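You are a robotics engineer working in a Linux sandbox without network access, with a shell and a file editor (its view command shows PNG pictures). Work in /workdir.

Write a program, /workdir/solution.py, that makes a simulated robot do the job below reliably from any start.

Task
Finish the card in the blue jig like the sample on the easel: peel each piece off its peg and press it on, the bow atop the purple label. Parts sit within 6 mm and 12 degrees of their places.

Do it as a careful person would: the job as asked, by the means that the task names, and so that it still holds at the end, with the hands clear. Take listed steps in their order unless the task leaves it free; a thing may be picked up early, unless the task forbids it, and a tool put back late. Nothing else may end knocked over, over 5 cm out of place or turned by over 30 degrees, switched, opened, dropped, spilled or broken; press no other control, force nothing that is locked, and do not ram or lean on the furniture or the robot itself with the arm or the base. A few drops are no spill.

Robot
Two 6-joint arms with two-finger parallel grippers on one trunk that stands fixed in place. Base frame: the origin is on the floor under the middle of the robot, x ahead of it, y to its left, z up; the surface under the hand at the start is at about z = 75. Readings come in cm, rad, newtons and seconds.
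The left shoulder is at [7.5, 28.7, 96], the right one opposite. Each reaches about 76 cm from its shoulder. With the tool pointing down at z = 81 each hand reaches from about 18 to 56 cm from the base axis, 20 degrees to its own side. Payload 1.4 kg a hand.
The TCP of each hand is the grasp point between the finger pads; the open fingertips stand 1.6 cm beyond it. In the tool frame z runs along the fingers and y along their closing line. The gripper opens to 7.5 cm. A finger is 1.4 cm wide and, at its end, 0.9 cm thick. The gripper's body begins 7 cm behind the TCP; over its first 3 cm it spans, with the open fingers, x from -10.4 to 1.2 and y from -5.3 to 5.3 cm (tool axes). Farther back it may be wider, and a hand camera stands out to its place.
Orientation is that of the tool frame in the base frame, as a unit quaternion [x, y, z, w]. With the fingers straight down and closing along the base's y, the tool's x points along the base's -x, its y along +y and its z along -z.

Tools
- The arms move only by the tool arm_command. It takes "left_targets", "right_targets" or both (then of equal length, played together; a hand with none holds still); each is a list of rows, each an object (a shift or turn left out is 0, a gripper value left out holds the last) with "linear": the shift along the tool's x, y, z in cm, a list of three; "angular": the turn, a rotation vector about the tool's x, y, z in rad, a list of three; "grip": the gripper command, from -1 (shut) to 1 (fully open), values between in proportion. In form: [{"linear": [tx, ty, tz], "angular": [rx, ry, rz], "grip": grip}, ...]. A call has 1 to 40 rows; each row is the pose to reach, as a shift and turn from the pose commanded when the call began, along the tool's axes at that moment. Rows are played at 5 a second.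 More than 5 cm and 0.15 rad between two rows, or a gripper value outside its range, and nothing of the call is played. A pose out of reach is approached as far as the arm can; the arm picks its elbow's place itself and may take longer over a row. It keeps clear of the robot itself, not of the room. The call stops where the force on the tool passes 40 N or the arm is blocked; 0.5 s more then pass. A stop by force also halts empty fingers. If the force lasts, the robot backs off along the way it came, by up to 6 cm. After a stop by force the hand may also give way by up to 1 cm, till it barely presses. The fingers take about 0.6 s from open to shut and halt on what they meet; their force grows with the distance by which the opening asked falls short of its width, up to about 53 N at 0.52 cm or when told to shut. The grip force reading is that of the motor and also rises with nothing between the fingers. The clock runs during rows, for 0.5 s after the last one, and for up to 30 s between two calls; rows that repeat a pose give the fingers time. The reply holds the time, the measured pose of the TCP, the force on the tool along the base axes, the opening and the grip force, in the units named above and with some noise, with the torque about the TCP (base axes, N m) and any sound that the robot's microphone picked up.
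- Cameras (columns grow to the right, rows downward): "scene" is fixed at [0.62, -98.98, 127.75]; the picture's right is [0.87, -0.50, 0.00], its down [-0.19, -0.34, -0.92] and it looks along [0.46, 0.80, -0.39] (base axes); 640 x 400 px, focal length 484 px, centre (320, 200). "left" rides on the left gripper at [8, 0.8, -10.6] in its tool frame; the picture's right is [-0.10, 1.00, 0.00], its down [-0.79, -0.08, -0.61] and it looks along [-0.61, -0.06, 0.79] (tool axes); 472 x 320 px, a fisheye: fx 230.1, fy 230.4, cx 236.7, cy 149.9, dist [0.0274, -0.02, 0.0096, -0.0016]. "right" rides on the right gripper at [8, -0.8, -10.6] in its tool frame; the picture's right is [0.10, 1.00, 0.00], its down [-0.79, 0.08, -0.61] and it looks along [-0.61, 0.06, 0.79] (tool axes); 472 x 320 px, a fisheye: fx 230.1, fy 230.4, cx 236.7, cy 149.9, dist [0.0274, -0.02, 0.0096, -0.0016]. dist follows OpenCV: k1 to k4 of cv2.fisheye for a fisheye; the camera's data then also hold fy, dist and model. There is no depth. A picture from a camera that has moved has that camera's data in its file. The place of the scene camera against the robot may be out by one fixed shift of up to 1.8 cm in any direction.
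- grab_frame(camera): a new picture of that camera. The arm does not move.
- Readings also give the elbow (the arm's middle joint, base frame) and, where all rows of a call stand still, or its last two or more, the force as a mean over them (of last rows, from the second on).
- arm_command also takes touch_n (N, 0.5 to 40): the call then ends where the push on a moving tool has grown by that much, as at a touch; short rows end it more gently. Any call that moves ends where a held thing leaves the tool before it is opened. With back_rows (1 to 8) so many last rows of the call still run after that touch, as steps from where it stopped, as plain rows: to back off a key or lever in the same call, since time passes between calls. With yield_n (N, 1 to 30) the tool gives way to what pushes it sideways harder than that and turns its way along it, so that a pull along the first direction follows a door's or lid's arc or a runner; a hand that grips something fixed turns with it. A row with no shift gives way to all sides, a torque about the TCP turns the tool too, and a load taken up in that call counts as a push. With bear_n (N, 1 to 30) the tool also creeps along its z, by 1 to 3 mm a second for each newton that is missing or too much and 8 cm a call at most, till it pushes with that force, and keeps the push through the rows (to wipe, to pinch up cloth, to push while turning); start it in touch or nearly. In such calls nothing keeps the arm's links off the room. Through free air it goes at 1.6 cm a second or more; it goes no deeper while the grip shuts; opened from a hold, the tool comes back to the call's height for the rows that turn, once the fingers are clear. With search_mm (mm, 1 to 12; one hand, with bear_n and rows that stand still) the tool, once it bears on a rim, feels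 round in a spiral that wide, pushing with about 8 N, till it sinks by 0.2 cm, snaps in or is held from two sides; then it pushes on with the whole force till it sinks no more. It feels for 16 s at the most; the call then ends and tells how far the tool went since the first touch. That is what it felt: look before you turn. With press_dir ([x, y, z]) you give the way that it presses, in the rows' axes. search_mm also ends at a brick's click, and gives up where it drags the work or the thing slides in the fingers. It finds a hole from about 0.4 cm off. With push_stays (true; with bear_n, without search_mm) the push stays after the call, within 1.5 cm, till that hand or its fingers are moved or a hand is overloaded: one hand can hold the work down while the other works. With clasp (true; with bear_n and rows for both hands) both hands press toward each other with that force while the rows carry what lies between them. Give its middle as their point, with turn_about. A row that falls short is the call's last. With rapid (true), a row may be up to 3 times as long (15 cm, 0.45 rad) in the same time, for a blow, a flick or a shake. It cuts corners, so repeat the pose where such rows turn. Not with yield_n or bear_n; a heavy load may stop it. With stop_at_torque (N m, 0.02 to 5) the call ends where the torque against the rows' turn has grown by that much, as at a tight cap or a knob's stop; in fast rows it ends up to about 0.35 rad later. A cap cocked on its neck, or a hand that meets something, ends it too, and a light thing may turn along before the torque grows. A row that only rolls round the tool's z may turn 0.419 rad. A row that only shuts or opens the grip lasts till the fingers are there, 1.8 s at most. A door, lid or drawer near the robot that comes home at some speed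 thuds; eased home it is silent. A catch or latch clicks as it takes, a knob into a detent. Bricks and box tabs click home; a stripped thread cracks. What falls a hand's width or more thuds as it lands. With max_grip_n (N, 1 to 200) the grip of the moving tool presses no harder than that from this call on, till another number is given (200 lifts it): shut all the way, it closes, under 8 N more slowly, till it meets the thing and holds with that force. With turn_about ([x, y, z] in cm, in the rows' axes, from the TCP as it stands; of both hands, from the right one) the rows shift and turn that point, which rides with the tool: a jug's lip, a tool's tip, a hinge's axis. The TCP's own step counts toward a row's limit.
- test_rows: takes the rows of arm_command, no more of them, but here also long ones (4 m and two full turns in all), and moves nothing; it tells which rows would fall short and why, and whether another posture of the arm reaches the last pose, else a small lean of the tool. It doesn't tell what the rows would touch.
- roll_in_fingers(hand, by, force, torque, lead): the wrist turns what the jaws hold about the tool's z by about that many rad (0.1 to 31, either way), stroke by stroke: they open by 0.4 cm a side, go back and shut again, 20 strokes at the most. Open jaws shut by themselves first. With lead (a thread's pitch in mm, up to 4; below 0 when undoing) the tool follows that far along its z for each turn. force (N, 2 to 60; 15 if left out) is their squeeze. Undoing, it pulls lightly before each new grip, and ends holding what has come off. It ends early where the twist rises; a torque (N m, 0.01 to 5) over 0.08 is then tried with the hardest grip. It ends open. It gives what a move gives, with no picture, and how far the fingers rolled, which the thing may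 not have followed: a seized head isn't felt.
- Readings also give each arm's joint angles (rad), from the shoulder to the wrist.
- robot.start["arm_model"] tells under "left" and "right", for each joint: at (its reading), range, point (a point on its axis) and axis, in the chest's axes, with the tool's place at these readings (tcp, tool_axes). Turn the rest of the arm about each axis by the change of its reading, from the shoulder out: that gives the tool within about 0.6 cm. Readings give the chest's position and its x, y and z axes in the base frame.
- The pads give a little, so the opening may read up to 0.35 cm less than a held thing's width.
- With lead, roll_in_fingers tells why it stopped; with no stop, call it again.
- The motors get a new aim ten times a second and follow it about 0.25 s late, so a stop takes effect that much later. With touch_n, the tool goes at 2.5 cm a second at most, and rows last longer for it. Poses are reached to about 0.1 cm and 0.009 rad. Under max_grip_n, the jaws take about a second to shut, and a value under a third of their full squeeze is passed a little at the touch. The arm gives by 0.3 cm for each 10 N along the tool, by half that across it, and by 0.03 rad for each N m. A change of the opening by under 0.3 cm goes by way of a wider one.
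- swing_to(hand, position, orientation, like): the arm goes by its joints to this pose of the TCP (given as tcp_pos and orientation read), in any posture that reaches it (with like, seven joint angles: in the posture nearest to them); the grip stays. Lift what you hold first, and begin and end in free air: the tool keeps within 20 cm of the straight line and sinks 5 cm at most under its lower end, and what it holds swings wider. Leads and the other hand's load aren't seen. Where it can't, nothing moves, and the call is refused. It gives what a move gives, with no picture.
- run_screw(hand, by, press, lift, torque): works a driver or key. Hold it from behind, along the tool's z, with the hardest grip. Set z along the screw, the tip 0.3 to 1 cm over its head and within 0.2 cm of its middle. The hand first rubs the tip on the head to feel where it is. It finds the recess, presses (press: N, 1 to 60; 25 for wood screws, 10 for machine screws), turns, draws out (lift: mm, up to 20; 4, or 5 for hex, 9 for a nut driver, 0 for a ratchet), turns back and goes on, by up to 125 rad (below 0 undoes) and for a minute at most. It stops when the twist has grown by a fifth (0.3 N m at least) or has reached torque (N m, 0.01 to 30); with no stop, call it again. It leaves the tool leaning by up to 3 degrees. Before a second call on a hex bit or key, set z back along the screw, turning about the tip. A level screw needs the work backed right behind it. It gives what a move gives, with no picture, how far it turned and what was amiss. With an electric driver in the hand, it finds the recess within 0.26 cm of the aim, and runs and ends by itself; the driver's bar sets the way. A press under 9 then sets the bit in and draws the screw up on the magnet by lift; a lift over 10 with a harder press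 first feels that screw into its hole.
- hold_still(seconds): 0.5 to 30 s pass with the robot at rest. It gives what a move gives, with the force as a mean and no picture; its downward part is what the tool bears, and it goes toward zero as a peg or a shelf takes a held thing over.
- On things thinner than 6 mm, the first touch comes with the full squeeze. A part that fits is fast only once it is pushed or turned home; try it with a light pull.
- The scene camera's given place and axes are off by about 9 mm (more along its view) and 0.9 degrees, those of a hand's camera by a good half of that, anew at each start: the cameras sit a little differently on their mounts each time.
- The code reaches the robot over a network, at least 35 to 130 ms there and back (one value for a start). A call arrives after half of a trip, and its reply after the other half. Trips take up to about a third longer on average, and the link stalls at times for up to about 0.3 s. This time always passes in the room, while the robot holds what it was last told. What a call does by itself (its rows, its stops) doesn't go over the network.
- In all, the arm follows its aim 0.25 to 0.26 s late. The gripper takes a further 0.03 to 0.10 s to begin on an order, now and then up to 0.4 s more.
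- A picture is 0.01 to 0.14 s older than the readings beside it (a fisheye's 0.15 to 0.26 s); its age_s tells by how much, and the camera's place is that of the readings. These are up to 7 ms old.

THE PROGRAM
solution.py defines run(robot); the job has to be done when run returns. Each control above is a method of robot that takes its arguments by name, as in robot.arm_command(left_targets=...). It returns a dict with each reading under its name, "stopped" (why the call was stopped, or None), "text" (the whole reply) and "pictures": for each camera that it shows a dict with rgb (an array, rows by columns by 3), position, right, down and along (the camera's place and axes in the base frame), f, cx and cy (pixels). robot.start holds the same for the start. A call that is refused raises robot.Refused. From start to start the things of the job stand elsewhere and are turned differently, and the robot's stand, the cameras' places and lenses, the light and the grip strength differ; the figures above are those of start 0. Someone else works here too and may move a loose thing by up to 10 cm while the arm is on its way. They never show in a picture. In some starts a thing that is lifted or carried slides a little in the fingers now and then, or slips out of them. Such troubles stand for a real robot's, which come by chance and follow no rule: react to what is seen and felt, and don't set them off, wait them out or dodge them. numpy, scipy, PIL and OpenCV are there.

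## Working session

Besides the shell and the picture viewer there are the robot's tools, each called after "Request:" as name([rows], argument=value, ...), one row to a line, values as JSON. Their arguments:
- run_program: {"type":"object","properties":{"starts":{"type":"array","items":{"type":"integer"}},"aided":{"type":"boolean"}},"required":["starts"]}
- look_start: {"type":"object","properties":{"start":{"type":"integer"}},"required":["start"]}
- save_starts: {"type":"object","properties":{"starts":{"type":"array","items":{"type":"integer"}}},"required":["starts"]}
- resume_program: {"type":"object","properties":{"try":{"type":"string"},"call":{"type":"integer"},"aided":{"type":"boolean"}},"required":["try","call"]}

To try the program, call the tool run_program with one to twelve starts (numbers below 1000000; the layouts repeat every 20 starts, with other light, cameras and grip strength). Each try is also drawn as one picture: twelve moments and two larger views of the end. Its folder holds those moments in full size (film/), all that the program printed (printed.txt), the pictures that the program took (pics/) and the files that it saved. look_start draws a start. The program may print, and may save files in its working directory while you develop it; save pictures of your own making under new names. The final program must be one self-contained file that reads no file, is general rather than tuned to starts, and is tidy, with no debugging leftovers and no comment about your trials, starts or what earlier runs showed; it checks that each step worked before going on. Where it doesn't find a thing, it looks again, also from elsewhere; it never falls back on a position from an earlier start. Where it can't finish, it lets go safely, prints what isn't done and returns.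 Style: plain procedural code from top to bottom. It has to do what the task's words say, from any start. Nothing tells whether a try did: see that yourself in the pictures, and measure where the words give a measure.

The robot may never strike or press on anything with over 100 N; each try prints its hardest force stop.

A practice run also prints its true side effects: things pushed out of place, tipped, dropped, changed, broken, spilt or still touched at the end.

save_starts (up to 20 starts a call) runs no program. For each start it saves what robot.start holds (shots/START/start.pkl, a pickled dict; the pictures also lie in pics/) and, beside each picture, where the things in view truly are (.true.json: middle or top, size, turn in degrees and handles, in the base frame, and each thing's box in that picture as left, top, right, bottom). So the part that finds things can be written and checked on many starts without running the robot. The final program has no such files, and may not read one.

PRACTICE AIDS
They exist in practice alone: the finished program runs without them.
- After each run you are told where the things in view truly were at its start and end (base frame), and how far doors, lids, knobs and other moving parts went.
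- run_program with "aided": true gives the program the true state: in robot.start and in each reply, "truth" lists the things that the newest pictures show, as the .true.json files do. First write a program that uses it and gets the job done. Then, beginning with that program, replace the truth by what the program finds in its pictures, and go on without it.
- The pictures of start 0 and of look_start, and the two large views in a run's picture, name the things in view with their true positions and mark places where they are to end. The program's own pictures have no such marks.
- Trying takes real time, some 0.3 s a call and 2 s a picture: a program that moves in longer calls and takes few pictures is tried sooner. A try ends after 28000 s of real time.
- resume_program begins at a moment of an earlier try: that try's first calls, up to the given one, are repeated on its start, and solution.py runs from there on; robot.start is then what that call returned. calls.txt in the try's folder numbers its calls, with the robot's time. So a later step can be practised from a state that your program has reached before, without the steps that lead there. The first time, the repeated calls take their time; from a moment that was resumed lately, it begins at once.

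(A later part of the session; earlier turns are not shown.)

```bash
cd /workdir; cat src/30_camera.py src/40_map.py
```

```text
# ---------------------------------------------------------------- the hand cameras

def project(view, camera, points):
    """Pixels of points, by the fisheye model."""
    X = (points - camera[:3, 3]) @ camera[:3, :3]
    radius = np.hypot(X[..., 0], X[..., 1]) + 1e-9
    angle = np.arctan2(radius, X[..., 2])
    scale = angle * np.polyval([*view["dist"][::-1], 1], np.minimum(angle, 1.6) ** 2) / radius
    return np.stack([view["cx"] + view["f"] * scale * X[..., 0], view["cy"] + view["fy"] * scale * X[..., 1]], -1)


def sample(image, pixels):
    return cv2.remap(image, pixels.astype(np.float32), None, cv2.INTER_LINEAR)


def as_view(w, hand, reply):
    picture = reply["pictures"][hand]
    return dict(picture, hand=hand, q=joints(w, hand), gap=gap(w, hand), image=picture["rgb"].astype(np.float32))


def snap(w, hand):
    return as_view(w, hand, w["robot"].grab_frame(camera=hand))


def free_pixels(view, mount):
    """1 where the picture shows the room, 0 on the gripper and outside the lens."""
    rows, columns = np.indices(view["image"].shape[:2])
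    free = (np.hypot(columns - view["cx"], rows - view["cy"]) < 240).astype(np.float32)
    for side in (-1, 1):
        for part in FINGER_PARTS:
            outline = project(view, mount, (np.array(part) + [0, view["gap"] / 2, 0]) * [1, side, 1])
            cv2.fillConvexPoly(free, cv2.convexHull(outline.round().astype(np.int32)), 0)
    free[int(project(view, mount, np.array(BODY_EDGE))[1]):] = 0
    return cv2.erode(free, np.ones((3, 3)), borderValue=0)


def table_pixels(w, view):
    """1 where the picture shows the table, 0 on the gripper, the slab and its shadow, the floor, the tools and the easel."""
    rows, columns = np.indices(view["free"].shape)
    x, y = (columns - view["cx"]) / view["f"], (rows - view["cy"]) / view["fy"]
    radius = np.hypot(x, y) + 1e-9
    angle = radius / np.polyval([*view["dist"][::-1], 1], radius ** 2)
    rays = np.dstack([x * np.sin(angle) / radius, y * np.sin(angle) / radius, np.cos(angle)]) @ view["camera"][:3, :3].T
    eye = view["camera"][:3, 3]
    points = eye - rays * eye[2] / np.minimum(rays[..., 2:], -0.01)
    lit = carry(w["station"], points)[..., 0] > SLAB_FRONT + 0.5
    tall, shown = w["fixed"] * (w["fixed"] > w["ground"]), (points[..., 1] > TABLE_EDGE) & lit & in_sight(w, eye, points)
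    for z in np.arange(0.1, min(8, eye[2])):
        shown &= height_at(tall, points + (eye - points) * z / eye[2]) < z
    return view["free"] * shown


def edge_profiles(view, camera, points, along, reach):
    """Pixel lines across the model's edges, in half-pixel steps, with their directions."""
    pixels = project(view, camera, points)
    tangent = project(view, camera, points + 0.02 * along) - pixels
    normal = tangent[:, ::-1] * [-1, 1] / np.linalg.norm(tangent, axis=1)[:, None]
    steps = np.arange(-reach - 3, reach + 3.1, 0.5)
    return pixels[:, None] + steps[:, None] * normal[:, None], normal, np.exp(-0.5 * (steps[6:-6] / reach) ** 2)


def edge_pixels(image, lines, normal, best):
    """The place of the colour step, to a fraction of a pixel, in the best window of each line."""
    window = lines[np.arange(len(lines))[:, None], best[:, None] + np.arange(13)]
    colours = sample(image, window)
    rise = colours[:, -1:] - colours[:, :1]
    share = ((colours - colours[:, :1]) * rise).sum(-1) / ((rise ** 2).sum(-1) + 1e-6)
    return window[:, 0] + 0.5 * (12.5 - np.clip(share, 0, 1).sum(1))[:, None] * normal


def fit_edges(view, prior, spread, reaches, find_edges):
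    """The camera pose near the prior that lays a model on its edges, and how many of them then agree."""
    x, agree = np.zeros(6), 0
    for reach in reaches:
        points, pixels, normal = find_edges(nudge(prior, x), reach)

        def miss(x):
            return ((project(view, nudge(prior, x), points) - pixels) * normal).sum(1)

        x = least_squares(lambda x: np.r_[soft(miss(x), reach / 5), x / np.repeat(spread, 3)], x, max_nfev=8).x
        agree = int((np.abs(miss(x)) < 0.8).sum())
    return nudge(prior, x), agree


def calibrate_mount(w, hand, views):
    """The camera's true pose on the hand, from the dark fingers' outline against the brightest background."""
    view = views[0]
    read = pose(np.array([view["right"], view["down"], view["along"]]).T, view["position"])
    prior = inv(read_tips(w, hand, view["q"])[0]) @ read
    prior[:3, :3] = turn(rotation_vector(np.array(CAMERA_AXES[hand]).T))
    image = np.max([v["image"] for v in views], 0)
    grey = image.mean(2) * 200 / np.percentile(image.mean(2), 85)
    points, along = [], []
    for side in (-1, 1):
        corners = (np.array(FINGER_OUTLINE) + [0, view["gap"] / 2, 0]) * [1, side, 1]
        for a, b in zip(corners, corners[1:]):
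            count = int(np.clip(6 * np.linalg.norm(b - a), 2, 11))
            points += [a + (b - a) * (i + 0.5) / count for i in range(count)]
            along += [side * (a - b)] * count
    points, along = np.array(points), np.array(along)

    def find_edges(camera, reach):
        lines, normal, near = edge_profiles(view, camera, points, along, reach)
        g = sample(grey, lines)
        score = (g[:, 8:-4] - g[:, 4:-8]) * (g[:, :-12] < 105) * (g[:, 12:] > g[:, :-12] + 45) * near
        good = score.max(1) > 10
        return points[good], edge_pixels(image, lines, normal, score.argmax(1))[good], normal[good]

    w["mount"][hand], agree = fit_edges(view, prior, (0.004, 0.2), (18, 12, 7, 4, 3), find_edges)
    return agree > 0.5 * len(points)


def tint(colour):
    """Two hue values and, weighted less, the brightness."""
    log = np.log(np.asarray(colour, np.float32) + 15)
    return np.stack([log[..., 0] - log[..., 1], log[..., 2] - log[..., 1], 0.3 * log.mean(-1)], -1)


def station_edges():
    """Points along the edges of plates and peg tops: x, y, top, foot, outward x and y, colours in and out."""
    edges = []
    for inner, outer, bounds, top, foot in PLATES:
        corners = box(*bounds)
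        for a, b in zip(corners, np.roll(corners, -1, 0)):
            length = np.linalg.norm(b - a)
            edges += [[*(a + (b - a) * s / length), top, foot, *((b - a)[::-1] * [1, -1] / length),
                       *COLOURS[inner], *COLOURS[outer]] for s in np.arange(0.3, length - 0.2, 0.5)]
    edges += [[*(peg + PEG_RADIUS * out), PEG_TOP, PEG_TOP, *out, *COLOURS["white"], *COLOURS["wood"]]
              for peg in PEGS for out in oval(0, 0, 1, 1)[::4]]
    return np.array(edges)


def locate_camera(w, view, prior, spread, reaches):
    """The camera's pose in the card's frame, from the station's edges."""
    tints, edges = tint(cv2.GaussianBlur(view["image"], (0, 0), 0.7)), w["edges"]
    inner, outer = (tint(np.minimum(view["gain"] * edges[:, None, i:i + 3], 255)) for i in (6, 9))
    change, outward = outer - inner, np.c_[edges[:, 4:6], np.zeros(len(edges))]

    def find_edges(camera, reach):
        points = edges[:, :3].copy()
        facing = ((camera[:3, 3] - points) * outward).sum(1) > 0
        points[facing, 2] = edges[facing, 3]
        lines, normal, near = edge_profiles(view, camera, points, np.cross(UP, outward), reach)
        t, free = sample(tints, lines), sample(view["free"], lines) > 0.99
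        jump = t[:, 12:] - t[:, :-12]
        alike = (jump * change).sum(-1) > 0.75 * np.linalg.norm(jump, axis=-1) * np.linalg.norm(change, axis=-1)
        level = (t * change).sum(-1) / ((change ** 2).sum(-1) + 1e-4)
        inside = np.exp(-((t[:, :-12] - inner) ** 2).sum(-1) / 0.18)
        score = (level[:, 8:-4] - level[:, 4:-8]) * alike * inside * free[:, 12:] * free[:, :-12] * near
        good = score.max(1) > 0.1
        return points[good], edge_pixels(view["image"], lines, normal, score.argmax(1))[good], normal[good]

    return fit_edges(view, prior, spread, reaches, find_edges)


def picture_gain(view, camera):
    """Brightness and colour cast of a picture, from the jig, the board and the mat."""
    points = lattice(np.arange(-12, 34.5, 0.4), np.arange(-11, 12.5, 0.4), 0.5)
    pixels = project(view, camera, points)
    colours, open_ = sample(view["image"], pixels), sample(view["free"], pixels) > 0.99
    ratios = [np.ones((20, 3))]
    for name, _, (x0, x1, y0, y1), _, _ in PLATES[1:]:
        within = (x0 < points[..., 0]) & (points[..., 0] < x1) & (y0 < points[..., 1]) & (points[..., 1] < y1)
        alike = np.linalg.norm((tint(colours) - tint(COLOURS[name]))[..., :2], axis=-1) < 0.15
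        ratios.append(colours[open_ & within & alike] / COLOURS[name])
    ratios = np.concatenate(ratios)
    return np.median(ratios / ratios.mean(1)[:, None], 0) * np.percentile(ratios.mean(1), 60)


def place_view(w, view):
    """Find where a picture was taken from, and learn from it how the arm's readings err."""
    hand, mount = view["hand"], w["mount"][view["hand"]]
    prior = true_tips(w, hand, view["q"])[0]
    view["free"] = free_pixels(view, mount)
    view["gain"] = picture_gain(view, prior @ mount)
    edges = w["edges"][:, :3]
    shown = (sample(view["free"], project(view, prior @ mount, edges[None]))[0] > 0.99)
    enough = max(25, 0.4 * (shown & in_sight(w, (prior @ mount)[:3, 3], edges)).sum())
    camera, view["agree"] = locate_camera(w, view, prior @ mount, (0.012, 0.2), (12, 7, 4, 3))
    if view["agree"] < enough or not w["fit"][hand]["views"]:
        guesses = [nudge(prior, np.array([a, b, 0, 0, 0, 0])) for a in (-0.06, 0, 0.06) for b in (-0.06, 0, 0.06)]
        camera, view["agree"] = max((locate_camera(w, view, g @ mount, (0.05, 1.0), (24, 16, 10, 6, 4, 3))
                                     for g in guesses), key=lambda found: found[1])
        enough = max(enough, 100)
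    view["located"], view["enough"] = view["agree"] >= enough, enough
    if view["located"]:
        learn_tips(w, hand, view["q"], camera @ inv(mount))
    view["tips"] = true_tips(w, hand, view["q"])[0]
    view["camera"] = view["tips"] @ mount
    return view


def look(w, hand):
    rest(w, hand)
    return place_view(w, snap(w, hand))


def guess_station(w, view):
    """Roughly where the jig and the board lie (base frame), by their colours, and how well they match."""
    mount, cell = w["mount"][view["hand"]], 0.5
    ground = lattice(np.arange(-30, 110, cell), np.arange(-80, 80, cell), TABLE_Z)
    pixels = project(view, read_tips(w, view["hand"], view["q"])[0] @ mount, ground)
    tints, free = tint(sample(view["image"], pixels)), sample(free_pixels(view, mount), pixels)
    masks = {p[0]: np.exp(-((tints - tint(COLOURS[p[0]])) ** 2).sum(-1) / 0.04) * free for p in PLATES}
    best = (0.0, None)
    for yaw in np.radians(np.arange(-180, 180, 6)):
        plan = np.full((145, 145), -1, np.int16)
        for index in reversed(range(len(PLATES))):
            corners = box(*PLATES[index][2]) @ spin(yaw)[:2, :2].T
            cv2.fillConvexPoly(plan, (corners / cell + 72).round().astype(np.int32), index)
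        score = sum(cv2.matchTemplate(masks[p[0]], np.float32(plan == i), cv2.TM_CCORR) / np.sqrt((plan == i).sum())
                    for i, p in enumerate(PLATES))
        _, value, _, (column, row) = cv2.minMaxLoc(score)
        if value > best[0]:
            best = (value, flat(*ground[row + 72, column + 72], yaw))
    return best


# ---------------------------------------------------------------- what is in the way

def paint(heights, outline, level):
    """Raise the height map to a level within an outline."""
    corners = ((outline[:, :2] - MAP_ORIGIN) / CELL).round().astype(np.int32)
    inside = cv2.fillPoly(np.zeros(MAP_SHAPE, np.uint8), [corners], 1) > 0
    heights[inside] = np.maximum(heights[inside], level)


def height_at(heights, points):
    cells = np.clip((points[..., :2] - MAP_ORIGIN) / CELL + 0.5, 0, np.array(MAP_SHAPE[::-1]) - 1).astype(int)
    return heights[cells[..., 1], cells[..., 0]]


def draw_maps(w):
    """Heights of what a piece can lie on (ground), and of all that the hand must keep off (fixed)."""
    w["ground"] = np.zeros(MAP_SHAPE, np.float32)
    for _, _, bounds, top, _ in PLATES:
        paint(w["ground"], box(*bounds), top)
    for x, y in PEGS:
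        paint(w["ground"], oval(x, y, PEG_RADIUS, PEG_RADIUS), PEG_TOP)
    w["fixed"] = w["ground"].copy()
    for bounds, top in KEEP_OUT + [EASEL_ROOM] * (w["easel"] is None):
        paint(w["fixed"], box(*bounds), top)
    for y in np.arange(-EASEL_Y, EASEL_Y, 0.4) if w["easel"] is not None else []:
        face = SAMPLE_MIDDLE[2] + (y - SAMPLE_MIDDLE[1]) * np.tan(SAMPLE_SLOPE)
        outline = np.c_[box(-EASEL_X, EASEL_X, y, EASEL_Y), np.zeros(4)]
        paint(w["fixed"], carry(w["easel"], outline), min(face + 2.5, EASEL_TOP))
    redraw(w)


def widened(heights, margin):
    size = 2 * round(margin / CELL) + 1
    return cv2.dilate(heights, cv2.getStructuringElement(cv2.MORPH_ELLIPSE, (size, size)))


def obstacles(w, but=None, loose=True):
    """Heights of the station and of the pieces, but for one; without loose, only of those that are pressed on."""
    heights = w["fixed"].copy()
    for piece in w["pieces"].values():
        if piece is not but and piece["pose"] is not None and (loose or piece["pressed"]):
            outline = carry(piece["pose"], piece["outline"])
            paint(heights, outline, outline[:, 2].max() + piece["thick"] - piece["face"])
    return heights


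def redraw(w):
    w["wide"] = widened(obstacles(w), 0.8)


def body_points(hand, q):
    """Points round the gripper's body, its camera and the wrist's motor, which does not roll with the hand."""
    body, motor = (np.concatenate([np.c_[rim, np.full(len(rim), -up)] for bounds, levels in parts for up in levels
                                   for rim in [along_rim(box(*bounds), 1.6)]]) for parts in (BODY, WRIST_MOTOR))
    motor = motor @ spin(-HANDS[hand] * q[..., 6]) + ROLL_AXIS
    return np.concatenate([np.broadcast_to(body, q.shape[:-1] + body.shape), motor], -2)


def finger_points(opening):
    """Points of both fingers' skins, the tips' first, for one opening or an array of openings."""
    levels = [lattice(np.linspace(back, front, count), np.linspace(0, thick, rows), -up).reshape(-1, 3)
              for up, back, front, thick, count, rows in FINGER_LEVELS]
    points = np.concatenate(levels)[:, None] + np.multiply.outer(opening, [0, 0.5, 0])[..., None, None, :]
    return (points * [[1, 1, 1], [1, -1, 1]]).reshape(np.shape(opening) + (-1, 3))


def clearance(heights, poses, points):
    """How far each point of the hand is above the height map, at each pose."""
    placed = carry(poses, points)
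    return placed[..., 2] - height_at(heights, placed)


def headroom(w, poses, hand):
    """The least height of the hand, and of what it holds, above anything within a margin."""
    body = body_points(hand, joints_for(w, hand, poses)[0])
    parts = [body, finger_points(gap(w, hand)), *filter(len, [w["load"].get(hand, [])])]
    return np.min([clearance(w["wide"], poses, points).min(-1) for points in parts], 0)


def slab_push(w, hand, q, spare=0.0):
    """How far ahead the hand must go from these joint angles to keep off the slab (below 0: it is clear)."""
    shell = [np.c_[box(*bounds), np.full(4, -up)] for bounds, levels in SHELL for up in levels]
    points = carry(read_tips(w, hand, q)[0], np.concatenate([finger_points(5.0), *shell]))
    apart = np.maximum(points[..., 2] - SLAB_TOP, SLAB_BOTTOM - points[..., 2]).clip(0)
    reach = (SLAB_SPARE + spare) ** 2 - apart ** 2
    return np.where(reach > 0, SLAB_FRONT + np.sqrt(np.abs(reach)) - points[..., 0], -9).max(-1)


def off_slab(w, hand, path, spare=0.0):
    """The poses, moved ahead as far as the slab asks."""
    push = maximum_filter1d(slab_push(w, hand, joints_for(w, hand, path)[0], spare).clip(0), 3)
    return pose(np.eye(3), push[:, None] * w["station"][0, :3]) @ path


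def above(w, hand, goal, height):
    return off_slab(w, hand, raised(goal, height)[None])[0]


def effort(w, hand, poses):
    """How awkward the poses are for an arm; inf where it cannot take them."""
    q, room = joints_for(w, hand, poses)
    push, across = slab_push(w, hand, q), -HANDS[hand] * (w["station"] @ poses)[..., 1, 3]
    cost = 10 * np.maximum(0, 0.2 - room) + 1.5 * np.maximum(0, push + 1) + 0.2 * np.maximum(0, across - 8)
    cost += 3 * np.maximum(0, 1.0 - q[..., 3]) + 15 * np.maximum(0, 0.7 - q[..., 3]) + 0.15 * np.abs(q[..., 6])
    cramped = clearance(w["wide"], poses, body_points(hand, q)).min(-1) < 0.4
    return np.where((room < 0) | (push > 0) | cramped, np.inf, cost)


def in_sight(w, eyes, points, spare=0.15):
    """Whether the robot's slab leaves the lines from eyes to points free."""
    eyes, points = (p @ w["station"][:3, :3].T + w["station"][:3, 3] for p in (eyes, points))
    shares = np.clip([(eyes[..., 2] - z) / (eyes[..., 2] - points[..., 2]) for z in (SLAB_BOTTOM, SLAB_TOP)], 0, 1)
    return (eyes[..., 0] + shares * (points[..., 0] - eyes[..., 0])).min(0) > SLAB_FRONT + SLAB_SPARE + spare


def blindness(w, hand, poses):
    """A cost for poses from which the camera sees too little of the station to tell where it is."""
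    X = carry(inv(poses @ w["mount"][hand]), w["edges"][::4, :3])
    shown = (np.abs(X[..., 0]) < 1.2 * X[..., 2]) & (np.abs(X[..., 1] + 0.1 * X[..., 2]) < 0.6 * X[..., 2])
    return 3 * np.maximum(0, 1 - shown.sum(-1) / 30)
```

```bash
cd /workdir; cat src/45_pieces.py src/50_survey.py
```

```text
# ---------------------------------------------------------------- the pieces
# A piece's frame lies in the middle of its upper side, with x to its right and y to its top.

def mirrored(half):
    return np.array(half + [(-x, y) for x, y in half[::-1]], float)


BAT = mirrored([(0.15, 0.78), (0.42, 1.25), (0.45, 0.41), (0.76, 0.5), (1.28, 1.22), (1.93, 0.74), (2.21, -0.39),
                (1.79, -0.2), (1.42, -0.78), (1.01, -0.5), (0.64, -1.05), (0.41, -0.92), (0.2, -1.22)])
BOW = mirrored([(0.3, 0.58), (1.5, 0.95), (1.65, 0.95), (1.65, -0.07), (0.7, -0.05), (1.52, -0.52), (1.17, -0.6),
                (1.1, -0.96), (0.35, -0.1)])
BOW_LOOPS = np.c_[mirrored([(0.3, 0.58), (1.5, 0.95), (1.7, 0.95), (1.7, -0.1)]), np.zeros(8)]
BANNER = mirrored([(2.45, 0.79), (2.15, 0), (2.45, -0.79)])
CARD = np.c_[box(*PLATES[0][2]), np.full(4, PLATES[0][3])]

# In the order of work: coloured parts, white border, thickness, height of the face, and place (x, y, on what).
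PIECES = {
    "bat": ({"navy": BAT}, 0.17, 0.4, 0.4, (2.04, -1.89, [])),
    "banner": ({"orange": BANNER}, 0.03, 0.4, 0.4, (2.04, -4.84, [])),
    "pumpkin": ({"orange": oval(0, -1.58, 1.72, 1.14), "lilac": oval(-0.09, 0.29, 1.27, 0.84),
                 "green": oval(0, 1.62, 0.87, 0.64)}, 0.18, 0.4, 0.4, (-2.66, -3.16, [])),
    "moon": ({"yellow": oval(0, 0, 2.93, 2.93)}, 0.02, 0.4, 0.4, (0.16, 3.19, [])),
    "label": ({"purple": oval(0, 0, 1.78, 1.78)}, 0.02, 0.4, 0.4, (0.56, 2.9, ["moon"])),
    "bow": ({"ribbon": BOW}, 0.05, 0.8, 0.28, (0.56, 3.83, ["moon", "label"]))}
ROUND = ("moon", "label")
# Only the bow, held across its knot or a loop, is narrower than this.
KNOT = 1.4

# Where the others can be gripped: the turn of the closing line from the piece's y (degrees), a point on it, and a cost.
GRIPS = {"pumpkin": [(90, 0, -1.4, 0.4), (0, 0.05, 1.4, 0.6)], "bat": [(90, 0, -0.1, 0), (0, 0, 0, 0)],
         "banner": [(0, 0, 0, 0), (0, -1.2, 0, 0.4), (0, 1.2, 0, 0.4), (90, 0, 0, 0)],
         "bow": [(90, 0, 0.3, 0), (0, 0, 0, 0.8)]}

# Lettering that tells which way up a piece lies: top left corner, cell size (below 0 for dark ink), and ink.
LETTERING = {
    "label": ((-1.0, 0.2), 0.08, [
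        "                          ",
        "   ...            .+      ",
        "  .+++           .#+.     ",
        " .++++.          +#+      ",
        " .+++..... .  ...##+.     ",
        " .+#++###+++++#+####++..  ",
        ".+..+##################+. ",
        ".#+.+##++######+##++###+. ",
        " ++.+#+......+.......##.  ",
        " ....++             .++   ",
        "     ..             ...   ",
        "                          ",
        "              ...         ",
        "              +#.         ",
        "         .   .##.         ",
        "        ...  +#+   .      ",
        "  .....++.++.###..++++.   ",
        " .++++#+#++#####++#####.  ",
        " .+##+++#+#############.  ",
        " .+++...++++++...++.+++   ",
        "                          "]),
    "banner": ((-1.8, 0.24), -0.06, [
        "                           ..             ...                ",
        " ... .... .++. .+.  ..   .++++......+....++##+.+++..++...+.  ",
        " .++.+++..+##+.+++ .++. .+#++#++++++##++++###++###+.+##++#+  ",
        " .#####+.+###+.+#+ .++...#+..+#+########++###++###..+#####+  ",
        " .######++####++#+ .++..+#+..+#++#######+++#+.+##+..+#####+  ",
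        " .##++##+#####++#+..+#+.+#+++++.+#######+.+#++++#++.+#####+  ",
        " .++..+++#+++#++##+++#++.+##+++..+#+++#+..+#+..+#+..++.+##+  ",
        "  ... ..........++++.+.. ..++.   .......  .++.........  .+.  ",
        "                 ..                                          "])}


def touched(rim, angle, offset):
    """Where the two fingers meet a rim, along a closing line."""
    local = rim @ spin(np.radians(angle))
    span = local[np.abs(local[:, 0] - offset) < 0.7, 1]
    return np.array([span.min(), span.max()]) if len(span) else np.full(2, np.nan)


def grips_of(name, outline, makeshift):
    """Frames with y along a closing line, and for each the piece's width there and a cost.

    With makeshift, any two nearly parallel sides will do."""
    rim, grips = along_rim(BOW_LOOPS if name == "bow" else outline, 0.05), []
    ways = [(angle, 0, 0) for angle in range(0, 180, 15)] if name in ROUND else \
        [(angle + skew, spin(np.radians(angle + skew))[:2, 0] @ (x, y), cost + (skew / 9) ** 2)
         for angle, x, y, cost in GRIPS[name] for skew in (0, -7, 7, -14, 14)]
    if makeshift:
        for angle, offset in product(range(0, 180, 5), np.arange(-1.2, 1.3, 0.4)):
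            low, high = (touched(rim, angle, offset + 0.45) - touched(rim, angle, offset - 0.45)) / 0.9
            if abs(high - low) < 0.6 and abs(high + low) < 2.0:
                ways.append((angle, offset, 1 + 8 * abs(high - low) + 2 * abs(high + low) + 2 * abs(offset)))
    for angle, offset, cost in ways:
        span = touched(rim, angle, offset)
        grips += [(flat(0, 0, 0, np.radians(angle)) @ flat(offset, span.mean(), 0, half), np.ptp(span), cost)
                  for half in (0, np.pi)]
    return [np.array(column) for column in zip(*grips)]


def new_piece(name):
    parts, border, thick, face, (x, y, base) = PIECES[name]
    grid = lattice(*2 * [np.linspace(-3.6, 3.6, 73)])
    depth = {colour: np.array([[cv2.pointPolygonTest(np.float32(outline), (p[0], p[1]), True) for p in row]
                               for row in grid], np.float32) for colour, outline in parts.items()}
    corners = np.concatenate([*parts.values(), [(0.1, 2.75), (1.6, -0.28)] if name == "pumpkin" else [(0, 0)]])
    hull = cv2.convexHull(np.float32(corners[:, None] + oval(0, 0, border, border)).reshape(-1, 2))
    hull = cv2.approxPolyDP(hull, 0.02, True)[:, 0]
    outline = np.c_[hull, np.zeros(len(hull))]
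    back = depth if name == "bow" else {"pale": np.max(list(depth.values()), 0) + np.float32(border)}
    goal = flat(x, y, PLATES[0][3] + sum(PIECES[below][2] for below in base) + face)
    aims = goal @ flat(0, 0, 0, np.radians(np.arange(0, 360, 20 if name == "moon" else 360)))
    return {"name": name, "grid": grid, "sides": (depth, back), "outline": outline, "thick": thick, "face": face,
            "base": base, "goal": goal, "aims": aims, "stroke": 0.0, "pose": None, "face_down": False, "last": None,
            "pressed": False, "hemmed": False, "tries": 0, "setbacks": 0, "failed": [], "waits": [], "refuted": []}


def upper_side(piece):
    """For each colour of the side that is up, how deep within it each point of the piece's grid lies."""
    return piece["sides"][piece["face_down"]]


def unlike_card(w, view, tints, dark):
    """0 where the picture shows the bare card, whose black is redder than the bow's, and 1 elsewhere."""
    moon, rims = w["pieces"]["moon"], [along_rim(CARD * [1.02, 1.02, 1], 1.0)]
    if moon["pressed"]:
        rims.append(carry(moon["goal"], moon["outline"]))
    outlines = [project(view, view["camera"], rim).round().astype(np.int32) for rim in rims]
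    bare = cv2.fillPoly(np.zeros(dark.shape, np.uint8), outlines, 1) * view["free"] > 0
    red = cv2.GaussianBlur(tints[..., 0], (0, 0), 0.8)
    level = np.median(np.r_[red[bare & (dark > 0.8)], 0.0])
    return np.where(bare, np.clip((level - red - 0.03) / 0.07, 0, 1), 1).astype(np.float32)


def colour_maps(w, view):
    """For each colour, how surely each pixel shows it; under "table", which pixels count."""
    if "maps" not in view:
        tints = tint(cv2.GaussianBlur(view["image"], (0, 0), 0.5))
        odds = np.array([np.exp(-((tints - tint(np.minimum(view["gain"] * rgb, 255))) ** 2).sum(-1) / 0.02)
                         for rgb in COLOURS.values()])
        maps = dict(zip(COLOURS, odds / (odds.sum(0) + 1e-3)))
        dark = maps["black"] + maps["card"]
        view["maps"] = dict(maps, dark=dark, ribbon=dark * unlike_card(w, view, tints, dark),
                            navy=maps["navy"] + 0.7 * maps["black"], pale=maps["white"] + 0.7 * maps["grey"],
                            table=np.float32(table_pixels(w, view)))
    return view["maps"]


def in_line(view, places, point, margin):
    """Whether the lines of sight to the places pass a point within a margin."""
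    eye = view["camera"][:3, 3]
    return np.linalg.norm(np.cross(places - eye, point - eye), axis=-1) < margin * np.linalg.norm(places - eye, axis=-1)


def spot(w, view, piece, middle, reach, avoid):
    """The best match of a piece in the view, in a level area round a middle: score (up to 1) and pose."""
    maps = colour_maps(w, view)
    points = lattice(*(np.arange(m - r - 3.6, m + r + 3.7, 0.2) for m, r in zip(middle, reach)), middle[2])
    pixels = project(view, view["camera"], points)
    shown = sample(maps["table"], pixels)
    planes = {colour: sample(maps[colour], pixels) for colour in upper_side(piece)}
    places = points[18:-18, 18:-18]
    allowed = height_at(w["fixed"], places) == height_at(w["ground"], places)
    for point in avoid:
        allowed &= ~in_line(view, places, point, 1.6)
    best = (-1.0, None)
    for yaw in [0] if piece["name"] in ROUND else np.arange(0, 360, 12):
        score, turning = 0, cv2.getRotationMatrix2D((36, 36), -yaw, 1)
        for colour, depth in upper_side(piece).items():
            depth = cv2.warpAffine(depth, turning, (73, 73), borderValue=-1)[::2, ::2]
            inside, ring = np.float32(depth > 0), np.float32((depth < -0.1) & (depth > -0.7))
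            score += cv2.matchTemplate(planes[colour] * (0.35 + 0.65 * shown), inside / inside.sum(), cv2.TM_CCORR)
            score -= cv2.matchTemplate(planes[colour] * (0.3 + 1.2 * shown), ring / ring.sum(), cv2.TM_CCORR)
        _, value, _, (column, row) = cv2.minMaxLoc(score * allowed / len(planes))
        if value > best[0]:
            best = (value, flat(*places[row, column], np.radians(yaw)))
    return best


def fit_piece(w, views, piece, prior, spread, blurs=(0.3, 0.12)):
    """The pose that lays a piece on its colours in all the views; spread is the prior's, in the piece's axes.

    Also gives, for each view, the share of the piece's rim that is in sight and how well that part matches."""
    x, spread = np.zeros(7), np.array(spread) * [1, 1, 0.01 if piece["name"] in ROUND else 1, 1, 1, 1]
    for blur in blurs:
        terms, step = [], 1 + (blur > 0.2)
        for view in views:
            maps = colour_maps(w, view)
            sigma = 0.8 * blur * view["f"] / np.linalg.norm(view["camera"][:3, 3] - prior[:3, 3])
            table = cv2.GaussianBlur(maps["table"], (0, 0), sigma)
            for colour, depth in upper_side(piece).items():
                rim = np.abs(depth[::step, ::step]) < 2 * blur + 0.1
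                points = piece["grid"][::step, ::step][rim]
                seen = cv2.GaussianBlur(maps[colour] * maps["table"], (0, 0), sigma) / (table + 1e-3)
                pixels = project(view, view["camera"], carry(prior @ nudge(np.eye(4), x[:6]), points)[None])
                terms.append((view, seen, points, depth[::step, ::step][rim], sample(table, pixels)[0] > 0.7))

        def misses(x):
            T = prior @ nudge(np.eye(4), x[:6])
            return [shown * (map_coordinates(seen, project(view, view["camera"], carry(T, points)).T[::-1], order=1)
                             - ndtr((depth + x[6]) / blur)) for view, seen, points, depth, shown in terms]

        x = least_squares(lambda x: np.r_[0.25 * soft(np.concatenate(misses(x)), 0.3), x / [*spread, 0.05]], x,
                          max_nfev=12).x
    sums = np.array([(len(term[4]), term[4].sum(), (miss ** 2).sum()) for term, miss in zip(terms, misses(x))])
    total, shown, wrong = sums.reshape(len(views), -1, 3).sum(1).T
    return prior @ nudge(np.eye(4), x[:6]), shown / total, 1 - (wrong + 1) / (0.4 * shown + 1)


def lettering_match(view, piece, poses):
    """How well the lettering matches the view (-1 to 1) at each of the poses, allowing for small shifts."""
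    (left, top), cell, rows = LETTERING[piece["name"]]
    ink = np.float32([[np.sign(cell) * " .+#".index(c) for c in row] for row in rows])
    points = lattice(left + abs(cell) * np.arange(-2, ink.shape[1] + 2), top - abs(cell) * np.arange(-2, len(ink) + 2))
    green = np.ascontiguousarray(view["image"][..., 1])
    patches = [sample(green, project(view, view["camera"], points @ T[:3, :3].T + T[:3, 3])) for T in poses]
    return np.array([cv2.matchTemplate(patch, ink, cv2.TM_CCOEFF_NORMED).max() for patch in patches])

# ---------------------------------------------------------------- looking round

def park(w, hand):
    travel(w, hand, inv(w["station"]) @ pose(pointing_down(0.0), [32, 38 * HANDS[hand], TABLE_Z + 22]))
    w["at_work"].discard(hand)


def take_turn(w, hand):
    """Clear the other hand away before this one works."""
    for other in w["at_work"] - {hand}:
        park(w, other)
    w["at_work"].add(hand)


def look_at(w, point, distance, earlier=(), way=-UP):
    """Look at a point from the best viewpoint of either hand, well aside from earlier views. Gives the view or None."""
    yaw, lean, ahead, aside = combinations(np.radians(np.arange(0, 360, 15)), LEANS, [0.26, 0.45], [-0.35, 0, 0.35])
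    R = pointing_down(yaw, lean)
    sight = (R @ turn(np.c_[aside, -ahead, 0 * ahead]))[:, :, 2]
    eye, options = point - distance * sight, []
    lines = point - np.multiply.outer(np.arange(2, distance), sight)
    cost = 3 * (np.maximum(0, np.arccos(sight @ way) - 0.35) + ahead + np.abs(aside))
    cost += 4 * (lines[..., 2] < height_at(w["wide"], lines)).any(0)
    cost += sum(weight * ~in_sight(w, eye, point - [0, beyond, 0]) for beyond, weight in [(0, 20), (0.8, 4), (1.6, 2)])
    for view in earlier:
        line = point - view["camera"][:3, 3]
        cost += 10 * np.maximum(0, 0.6 - np.arccos(np.clip(sight @ line / np.linalg.norm(line), -1, 1)))
    for hand in HANDS:
        poses = pose(R, eye - R @ w["mount"][hand][:3, 3])
        turning = np.arccos(np.clip(R[:, :, 1] @ tips(w, hand)[:3, 1], -1, 1))
        total = cost + effort(w, hand, poses) + blindness(w, hand, poses) + 0.25 * turning + 1.5 * (hand not in w["at_work"])
        total[headroom(w, poses, hand) < 1.2] = np.inf
        options.append((total.min(), hand, poses[total.argmin()]))
    total, hand, goal = min(options, key=lambda option: option[0])
    if total == np.inf:
        return None
    take_turn(w, hand)
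    travel(w, hand, goal)
    return look(w, hand)


def fitted_station(w, views):
    """The card's frame in the base frame, such that the fingertips were where the motors read them."""
    read = np.array([read_tips(w, v["hand"], v["q"])[0][:3, 3] for v in views])
    seen = np.array([v["tips"][:3, 3] for v in views])
    a, b = ((p - p.mean(0)) @ [1, 1j, 0] for p in (read, seen))
    yaw = np.angle((a * b.conj()).sum() + np.exp(1j * heading(w["station"])))
    return flat(*(read.mean(0) - spin(yaw) @ seen.mean(0) - SAG * UP), yaw)


def find_station(w):
    """Calibrate both cameras and find the card's frame. Gives the pictures taken, or None."""
    views = [as_view(w, hand, w["start"]) for hand in HANDS]
    for stops in FIRST_LOOKS:
        for hand, side in HANDS.items():
            for x, y, yaw in stops:
                glide(w, hand, pose(pointing_down(side * yaw), [x, side * y, TABLE_Z + 21]), 4.0)
                rest(w, hand)
                views.append(snap(w, hand))
        if not all([calibrate_mount(w, hand, [v for v in views if v["hand"] == hand]) for hand in HANDS]):
            continue
        guesses = [guess_station(w, view) for view in views]
        order = np.argsort([-guess[0] for guess in guesses])
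        w["station"], first = guesses[order[0]][1], views[order[0]]
        if place_view(w, first)["agree"] >= 200:
            for _ in range(2):
                w["station"] = fitted_station(w, [v for v in views if v.get("agree", 0) >= 100])
                w["fit"] = {hand: blank_fit() for hand in HANDS}
                for index in order:
                    place_view(w, views[index])
            if all(w["fit"][hand]["views"] for hand in HANDS):
                return views
        w["station"], w["fit"] = np.eye(4), {hand: blank_fit() for hand in HANDS}
    return None


def easel_match(w, views, easels):
    """For each pose of the easel, how well the views show the sample on it (up to 1)."""
    rim = along_rim(box(*PLATES[0][2]), 1.0)
    marks = [("yellow", 0.4, oval(*PIECES["moon"][4][:2], 2.6, 2.6)[::4], 0.4),
             ("orange", 0.4, oval(*PIECES["banner"][4][:2], 1.8, 0.5)[::4], 0.2),
             ("dark", 0.0, 0.88 * rim, 0.4), ("dark", 0.0, 1.08 * rim, -0.4)]
    face, score = easels @ pose(turn([SAMPLE_SLOPE, 0, 0]), SAMPLE_MIDDLE), 0
    for colour, height, points, weight in marks:
        points, seen, shown = carry(face, np.c_[points, np.full(len(points), height)]), 0, 2
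        for view in views:
            pixels = project(view, view["camera"], points)
            seen += sample(cv2.GaussianBlur(colour_maps(w, view)[colour], (0, 0), 2) * view["free"], pixels).sum(1)
            shown += sample(view["free"], pixels).sum(1)
        score += weight * seen / shown
    return score


def find_easel(w):
    """Find where the easel stands, so that the hands can work beside it."""
    views, best = [], np.array([-17.0, 3.0, -0.1])
    for way in [(0, 0.45, -0.89), (0.2, 0.3, -0.93), (-0.3, 0.5, -0.81), (0, 0.1, -0.99)]:
        views += filter(None, [look_at(w, np.array([*best[:2], 7.0]), 24, way=np.array(way))])
        found = np.array([-18.0, 5.0, -0.1])
        for step, counts in [(1.0, (8, 14, 10)), (0.25, (4, 4, 4))]:
            offsets = np.stack(np.meshgrid(*(np.arange(-n, n + 1) for n in counts)), -1).reshape(-1, 3)
            x, y, yaw = (found + step * offsets * [1, 1, 0.08]).T
            match = easel_match(w, views, flat(x, y, 0, yaw))
            found = np.c_[x, y, yaw][np.argmax(match)]
        if np.max(match) > 0.2 and np.linalg.norm(found - best) < 1.0:
            w["easel"] = flat(found[0], found[1], 0, found[2])
            break
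        best = found
    draw_maps(w)


def new_world(robot):
    return {"robot": robot, "start": robot.start, "reading": robot.start, "station": np.eye(4), "mount": {},
            "edges": station_edges(), "fit": {hand: blank_fit() for hand in HANDS}, "easel": None, "load": {},
            "at_work": set(HANDS), "searched": {}, "pieces": {name: new_piece(name) for name in PIECES}}
```

```bash
cd /workdir; cat src/60_find.py src/70_plan.py
```

```text
# ---------------------------------------------------------------- finding the pieces

LOOSE, LEVEL = (0.3, 0.3, 0.3, 1.0, 1.0, 1.0), (1e-4, 1e-4, 0.3, 0.6, 0.6, 1e-3)


def upright(views, piece, T):
    """The pose turned so that the piece's lettering reads right."""
    if piece["name"] not in LETTERING:
        return T
    poses = T @ flat(0, 0, 0, np.radians(np.arange(0, 360, 2 if piece["name"] in ROUND else 180)))
    return poses[sum(lettering_match(view, piece, poses) for view in views).argmax()]


def bedded(w, views, piece, T):
    """The pose, raised out of what is under the piece, and laid flat if the piece lies on level ground."""
    rings = along_rim(piece["outline"], 0.3) * np.linspace(0, 1.15, 9)[:, None, None]
    firm = obstacles(w, piece, loose=False)
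    for _ in range(2):
        underside = carry(T, rings[:7] - piece["face"] * UP)
        sunk = np.percentile(height_at(firm, underside) - underside[..., 2], 93)
        if 0.05 < sunk < 0.9:
            T = fit_piece(w, views, piece, raised(T, sunk + 0.05), (0.05, 0.05, 0.3, 0.6, 0.6, 0.01))[0]
    around = height_at(obstacles(w, piece), carry(T, rings))
    under = around[:7][around[:7] <= max(T[2, 3] + 1.0, around[:7].min())]
    level, borne = under.max() + piece["face"], np.mean(under > under.max() - 0.05)
    height, tilt = T[2, 3] - level, np.arccos(min(T[2, 2], 1))
    alone = np.ptp(around) < 0.05 and abs(height) < 0.8
    doubt, most = (0.45, 0.4) if piece["name"] == "bow" else (0.35 if borne > 0.9 else 0.12, 0.16)
    if alone or height > 1.0 or (borne > 0.5 and -0.3 < height < most and tilt < doubt):
        sight = T[:3, 3] - views[0]["camera"][:3, 3] if len(views) == 1 else UP
        return fit_piece(w, views, piece, flat(*T[:3, 3] - height * sight / sight[2], heading(T)), LEVEL)[0]
    return T


def tails_up(w, views, bow):
    """Whether the bow lies on its face. Its outline is then the same, but its tails are above its loops."""
    tails = {"ribbon": np.where(bow["grid"][..., 1] < -0.4, upper_side(bow)["ribbon"], -9)}
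    T = fit_piece(w, views, dict(bow, sides=(tails, tails)), bow["pose"], (1e-4, 1e-4, 0.05, 0.5, 0.5, 1.0))[0]
    return bool(T[2, 3] > bow["pose"][2, 3] + 0.08)


def recognise(w, views, piece, areas, avoid=()):
    """The pose of a piece from all the views that show it within the areas (middle, reach), and those views."""
    pumpkin, least = w["pieces"]["pumpkin"]["pose"], 0.87 if "pale" in upper_side(piece) else 0.8
    if piece["name"] == "banner" and pumpkin is not None:
        avoid = [*avoid, *carry(pumpkin, np.array([[0, -1.5, 0]]))]
    spots = [(*spot(w, view, piece, *area, avoid), view) for view in views for area in areas]
    fits = [(*fit_piece(w, [view], piece, T, LOOSE[:5] + (0.3,)), view)
            for score, T, view in sorted(spots, key=lambda found: -found[0])[:3] if score > 0.3]
    for T, shown, match, view in sorted(fits, key=lambda fit: -fit[2][0]):
        if shown[0] > 0.5 and match[0] > least and not any(in_line(view, T[:3, 3], point, 1.3) for point in avoid):
            T, shown, match = fit_piece(w, views, piece, T, LOOSE)
            good = [v for v, s, m in zip(views, shown, match) if s > 0.5 and m > least]
            if good and len(good) < len(views):
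                T = fit_piece(w, good, piece, T, LOOSE)[0]
            if good:
                return upright(good, piece, bedded(w, good, piece, T)), good
    return None, []


def find_missing(w, views):
    """Look through the views for the pieces whose places are not known, on the table and on the pegs."""
    areas = [((20, 6, 0.7), (32, 19)), ((22, 0, PEG_TOP + 0.4), (9, 6))]
    for piece in reversed(w["pieces"].values()):
        if piece["pose"] is None:
            piece["pose"] = recognise(w, views, piece, areas, piece["refuted"])[0]
    redraw(w)
    return all(piece["pose"] is not None for piece in w["pieces"].values())


def search(w):
    """Look where the missing pieces were last seen, and then all over; in the end look for their backs as well."""
    views, missing = [], [piece for piece in w["pieces"].values() if piece["pose"] is None]
    for x, y in [piece["last"] for piece in missing if piece["last"]] + SURVEY:
        view = look_at(w, np.array([x, y, 0.0]), 24, w["searched"].setdefault((x, y), []))
        if view:
            w["searched"][x, y].append({"camera": view["camera"]})
            views.append(view)
            if find_missing(w, views[-2:]):
                return True
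    for piece in missing:
        piece["face_down"] ^= piece["pose"] is None and piece["name"] != "bow"
    if any(find_missing(w, views[i:i + 2]) for i in range(len(views))):
        return True
    for piece in missing:
        piece["face_down"] &= piece["pose"] is not None
        piece["refuted"].clear()
    return False


def lose(piece):
    piece.update(last=tuple(piece["pose"][:2, 3].round()), pose=None, pressed=False)


def keep_track(w, views, but):
    """Forget the places of pieces that the views show to be gone, and look for them in the same views."""
    for piece in w["pieces"].values():
        if piece is not but and piece["pose"] is not None and not piece["pressed"]:
            T, shown, match = fit_piece(w, views, piece, piece["pose"], LOOSE)
            if (match[shown > 0.5] > 0.8).sum() > 1:
                piece["pose"] = bedded(w, views, piece, T)
            elif (shown > 0.8).any() and not (match > 0.7).any():
                lose(piece)
    find_missing(w, views)


def measure(w, piece):
    """Measure a piece from two sides. False if it is not where it was thought to be."""
    point, views, found = piece["pose"][:3, 3], [], None
    for _ in range(4):
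        view = look_at(w, point, 17.5, views)
        if view is None:
            break
        views.append(view)
        found, good = recognise(w, views, piece, [(point, (3, 3))])
        if len(good) > 1 or (not good and len(views) > 1):
            break
        point = point if found is None else found[:3, 3]
    if views:
        lose(piece)
        piece["pose"] = found
        if piece["name"] == "bow" and len(good) > 1 and found[2, 2] > 0.9999:
            piece["face_down"] = tails_up(w, good, piece)
        piece["refuted"] = [] if found is not None else [*piece["refuted"], point]
        keep_track(w, views[-2:], piece)
    return found is not None


# ---------------------------------------------------------------- planning a grasp

def rise(heights, poses, gaps):
    """How far the poses must rise for the fingers to be free at all these gaps."""
    return np.max([-clearance(heights, poses, finger_points(g)).min(-1) for g in gaps], 0).clip(0)


def grasps(piece, at, heights, makeshift=False):
    """The ways to grip a piece at a pose; with makeshift, also the poorer ones that a tight spot may call for."""
    frames, widths, costs = grips_of(piece["name"], piece["outline"], makeshift)
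    leans = np.radians(np.arange(-24, 37, 4)) if makeshift else LEANS
    index, lean, along, spare = combinations(np.arange(len(frames)), leans, [1, 0] if at[2, 2] < 0.995 else [1], [1.3, 0.7])
    frames, width = at @ frames[index], widths[index]
    slope = np.arcsin(frames[:, 2, 1])
    R = spin(np.arctan2(-frames[:, 0, 1], frames[:, 1, 1])) @ turn(np.outer(slope * along, [1, 0, 0])) @ pointing_down(0, lean)
    corner = 0.45 * np.clip(lean / 0.35, -1, 1)
    underside = frames[:, :3, 3] - piece["face"] * at[:3, 2]
    sink = np.where(width < KNOT, -0.22, -0.13) if piece["name"] == "bow" else np.full(len(width), 0.2)
    poses = pose(R, underside - corner[:, None] * R[:, :, 0] - sink[:, None] * UP)
    skewed = width / 2 * np.abs(np.sin(slope)) * (1 - along)
    poses[:, 2, 3] -= skewed
    opening = np.minimum(width + spare, FULL_GAP)
    lift = rise(heights, poses, [opening, width])
    poses[:, 2, 3] += lift
    bite = min(piece["thick"], 0.62) + sink - np.maximum(0, lift - 0.2 * np.abs(np.sin(lean)))
    cost = costs[index] + 3 * np.abs(lean) + 14 * lean ** 2 + 1.0 * (spare < 1) + 12 * np.maximum(0, 0.4 - bite)
    ledge = rise(heights, raised(poses, -0.25), [width]) - rise(heights, raised(poses, -0.25), [opening + 1])
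    near = rise(widened(heights, 0.2), poses, [opening, width]).clip(0, 0.5)
    cost += 3 * skewed + 2 * np.abs(slope) + 12 * ledge.clip(0) + 4 * near
    ways = {"pose": poses, "width": width, "opening": opening, "grounded": lift > 0.15, "cost": cost}
    return {key: values[bite > 0.24] for key, values in ways.items()}


def releases(w, hand, held, width, places, heights):
    """For each hold (the piece in the tool's axes) and each place: the tool's pose, the fall left, and the cost."""
    poses = places @ inv(held)[:, None]
    width = np.broadcast_to(width[:, None], poses.shape[:2])
    fall = rise(heights, poses, [width, width + 0.7])
    poses[..., 2, 3] += fall
    return poses, fall, effort(w, hand, poses) + 4 * fall + 20 * np.maximum(0, fall - 0.6)


def wobble(width):
    """A cost for bringing the bow to its goal by the knot, where it can turn between the pads."""
    return 6.0 * (width < KNOT)


def waiting_places(w, piece, heights):
    """Free, level places beside the card where a piece can be gripped anew, and the cost of going on from each."""
    points = lattice(np.arange(9, 42.0), np.arange(-9, 19.0)).reshape(-1, 3)
    points = points[np.argsort(np.linalg.norm(carry(w["station"], points)[:, :2] - [36, 0], axis=1))]
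    places = flat(points[:, :1], points[:, 1:2], 0, np.radians(np.arange(0, 360, 30)))
    rim = along_rim(piece["outline"], 0.6)
    rim *= 1 + 0.7 / np.linalg.norm(rim, axis=1)[:, None]
    around = height_at(heights, carry(places, np.concatenate([0.3 * rim, 0.7 * rim, rim])))
    places[..., 2, 3] = around.max(-1) + piece["face"]
    free, chosen = (np.ptp(around, axis=-1) < 0.05) & (around.max(-1) < 0.7), []
    for i in np.flatnonzero(free.sum(1) > 3):
        if len(chosen) < 14 and all(np.linalg.norm(points[i] - points[j]) > 3.5 for j in chosen):
            chosen.append(i)
    places = places[chosen][free[chosen]]
    level = flat(0, 0, piece["face"])
    ways = grasps(piece, level, np.zeros(MAP_SHAPE))
    held, onward = inv(ways["pose"]) @ level, 14 + 0.1 * places[:, 0, 3]
    for hand in HANDS:
        cost = ways["cost"] + wobble(ways["width"]) + releases(w, hand, held, ways["width"], piece["aims"], heights)[2].min(1)
        order = [i for i in np.argsort(cost) if cost[i] < 12 and ways["opening"][i] > ways["width"][i] + 1][:30]
        if order and len(places):
            poses = places @ inv(held[order])[:, None]
            cramped = rise(heights, poses, [ways[key][order, None] + np.zeros(len(places)) for key in ("opening", "width")])
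            onward = np.minimum(onward, (cost[order, None] + effort(w, hand, poses) + 20 * cramped).min(0))
    for earlier in piece["waits"]:
        miss = difference(places, earlier)
        onward += 3 + 10 * ((np.linalg.norm(miss[:, 3:], axis=1) < 3) & (np.abs(miss[:, 2]) < 0.4))
    return places, onward


def best_delivery(w, piece, options, heights, ready):
    """Among options (hand, holds, widths, costs), the cheapest way to the goal or else to a waiting place."""
    best = {"cost": np.inf}
    for final in (True, False) if ready else (False,):
        if best["cost"] < 7:
            break
        places, onward = (piece["aims"], 0) if final else waiting_places(w, piece, heights)
        for hand, held, width, cost in options:
            order = np.argsort(cost)[:5000 // max(1, len(places))]
            order = order[cost[order] < np.inf]
            if len(order) and len(places):
                poses, fall, total = releases(w, hand, held[order], width[order], places, heights)
                total += cost[order, None] + onward + (wobble(width[order, None]) if final else 4)
                total[fall > (0.75 if final else 1.5)] = np.inf
                i, j = np.unravel_index(total.argmin(), total.shape)
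                if total[i, j] < best["cost"]:
                    best = {"cost": total[i, j], "hand": hand, "index": order[i], "place": places[j], "final": final,
                            "fall": fall[i, j]}
    return best if best["cost"] < np.inf else None


def retrial(piece, hand, poses):
    """A cost for poses like those from which this hand has failed at the piece."""
    cost = np.zeros(len(poses))
    for failed_hand, failed in piece["failed"]:
        angle, distance = np.linalg.norm(difference(poses, failed).reshape(-1, 2, 3), axis=2).T
        cost += (hand == failed_hand) * (2 * ((angle < 0.4) & (distance < 1.5)) + 2 * ((angle < 0.06) & (distance < 0.3)))
    return cost


def choose_grasp(w, piece, ready):
    """The hand and the grasp that bring a piece nearest to its goal, or None."""
    heights, found = widened(obstacles(w, piece), 0.15), []
    for makeshift in (False, True):
        ways, options = grasps(piece, piece["pose"], heights, makeshift), []
        for hand in HANDS if len(ways["cost"]) else []:
            cost = ways["cost"] + effort(w, hand, ways["pose"]) + 0.5 * blindness(w, hand, ways["pose"])
            cost += retrial(piece, hand, ways["pose"])
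            options.append((hand, inv(ways["pose"]) @ piece["pose"], ways["width"], cost))
        best = best_delivery(w, piece, options, heights, ready)
        if best:
            found.append({key: values[best["index"]] for key, values in ways.items()} | best)
            if best["cost"] < 11:
                break
    return min(found, key=lambda grasp: grasp["cost"], default=None)


def peg_strokes(heights):
    """The strokes over a peg that have room before it and a level place beyond, and the hand's lean in each."""
    peg, yaw, lean = combinations(np.arange(len(PEGS)), np.radians(np.arange(0, 360, 15)), PEG_LEANS)
    way, height, share = PEG_STROKE.T
    frames = flat(*np.array(PEGS)[peg].T, 0, yaw)[:, None] @ flat(-np.outer(np.sign(lean), way), 0, height)
    strokes = frames @ pose(pointing_down(0, np.outer(lean, share)), np.zeros(3))
    area = lattice(*2 * [np.linspace(-2.2, 2.2, 9)]).reshape(-1, 3)
    before, beyond = (height_at(heights, carry(frames[:, end], area)) for end in (0, -1))
    free = (before.max(1) < 1.1) & (np.ptp(beyond, axis=1) < 0.05) & (rise(heights, strokes, [3.0]).max(1) < 0.1)
    return strokes[free], lean[free]


def choose_turning(w, piece):
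    """The hand, the grasp and the stroke that turn a piece over best, or None.

    The piece is to hang steeply and far enough to meet the peg; fingers that cannot straddle the peg pass over it."""
    heights, found = widened(obstacles(w, piece), 0.15), []
    ways, (strokes, lean) = grasps(piece, piece["pose"], heights), peg_strokes(heights)
    held = inv(ways["pose"]) @ piece["pose"]
    rim, slant = carry(held, piece["outline"]), np.arcsin(held[:, 0, 2])
    ends = np.sign(lean)[:, None, None] * (rim[..., 0] + 0.45 * np.clip(slant / 0.35, -1, 1)[:, None]) / np.cos(slant)[:, None]
    reach = ends.max(-1)
    aside = np.average(rim[..., 1] + 0 * ends, -1, ends > reach[..., None] - 0.3)
    straddle = ways["width"] / 2 - np.abs(aside) > 1.1
    awkward = 25 * (1.3 - np.abs(lean[:, None] + slant)).clip(0) + 10 * (2.4 - 0.9 * straddle - reach).clip(0)
    for hand in HANDS if awkward.size else []:
        cost = ways["cost"] + effort(w, hand, ways["pose"]) + retrial(piece, hand, ways["pose"])
        cost = np.where(reach < 3.3, cost + effort(w, hand, strokes).max(1)[:, None] + awkward, np.inf)
        j, i = np.unravel_index(cost.argmin(), cost.shape)
        stroke = strokes[j] @ flat(0, -aside[j, i], 0)
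        stroke[:-1, 2, 3] -= 0.5 * straddle[j, i]
        stroke[:2, 2, 3] = np.maximum(stroke[:2, 2, 3], reach[j, i] + 0.6)
        found.append({key: values[i] for key, values in ways.items()} | {"hand": hand, "cost": cost[j, i], "stroke": stroke})
    return min((grasp for grasp in found if grasp["cost"] < np.inf), key=lambda grasp: grasp["cost"], default=None)
```

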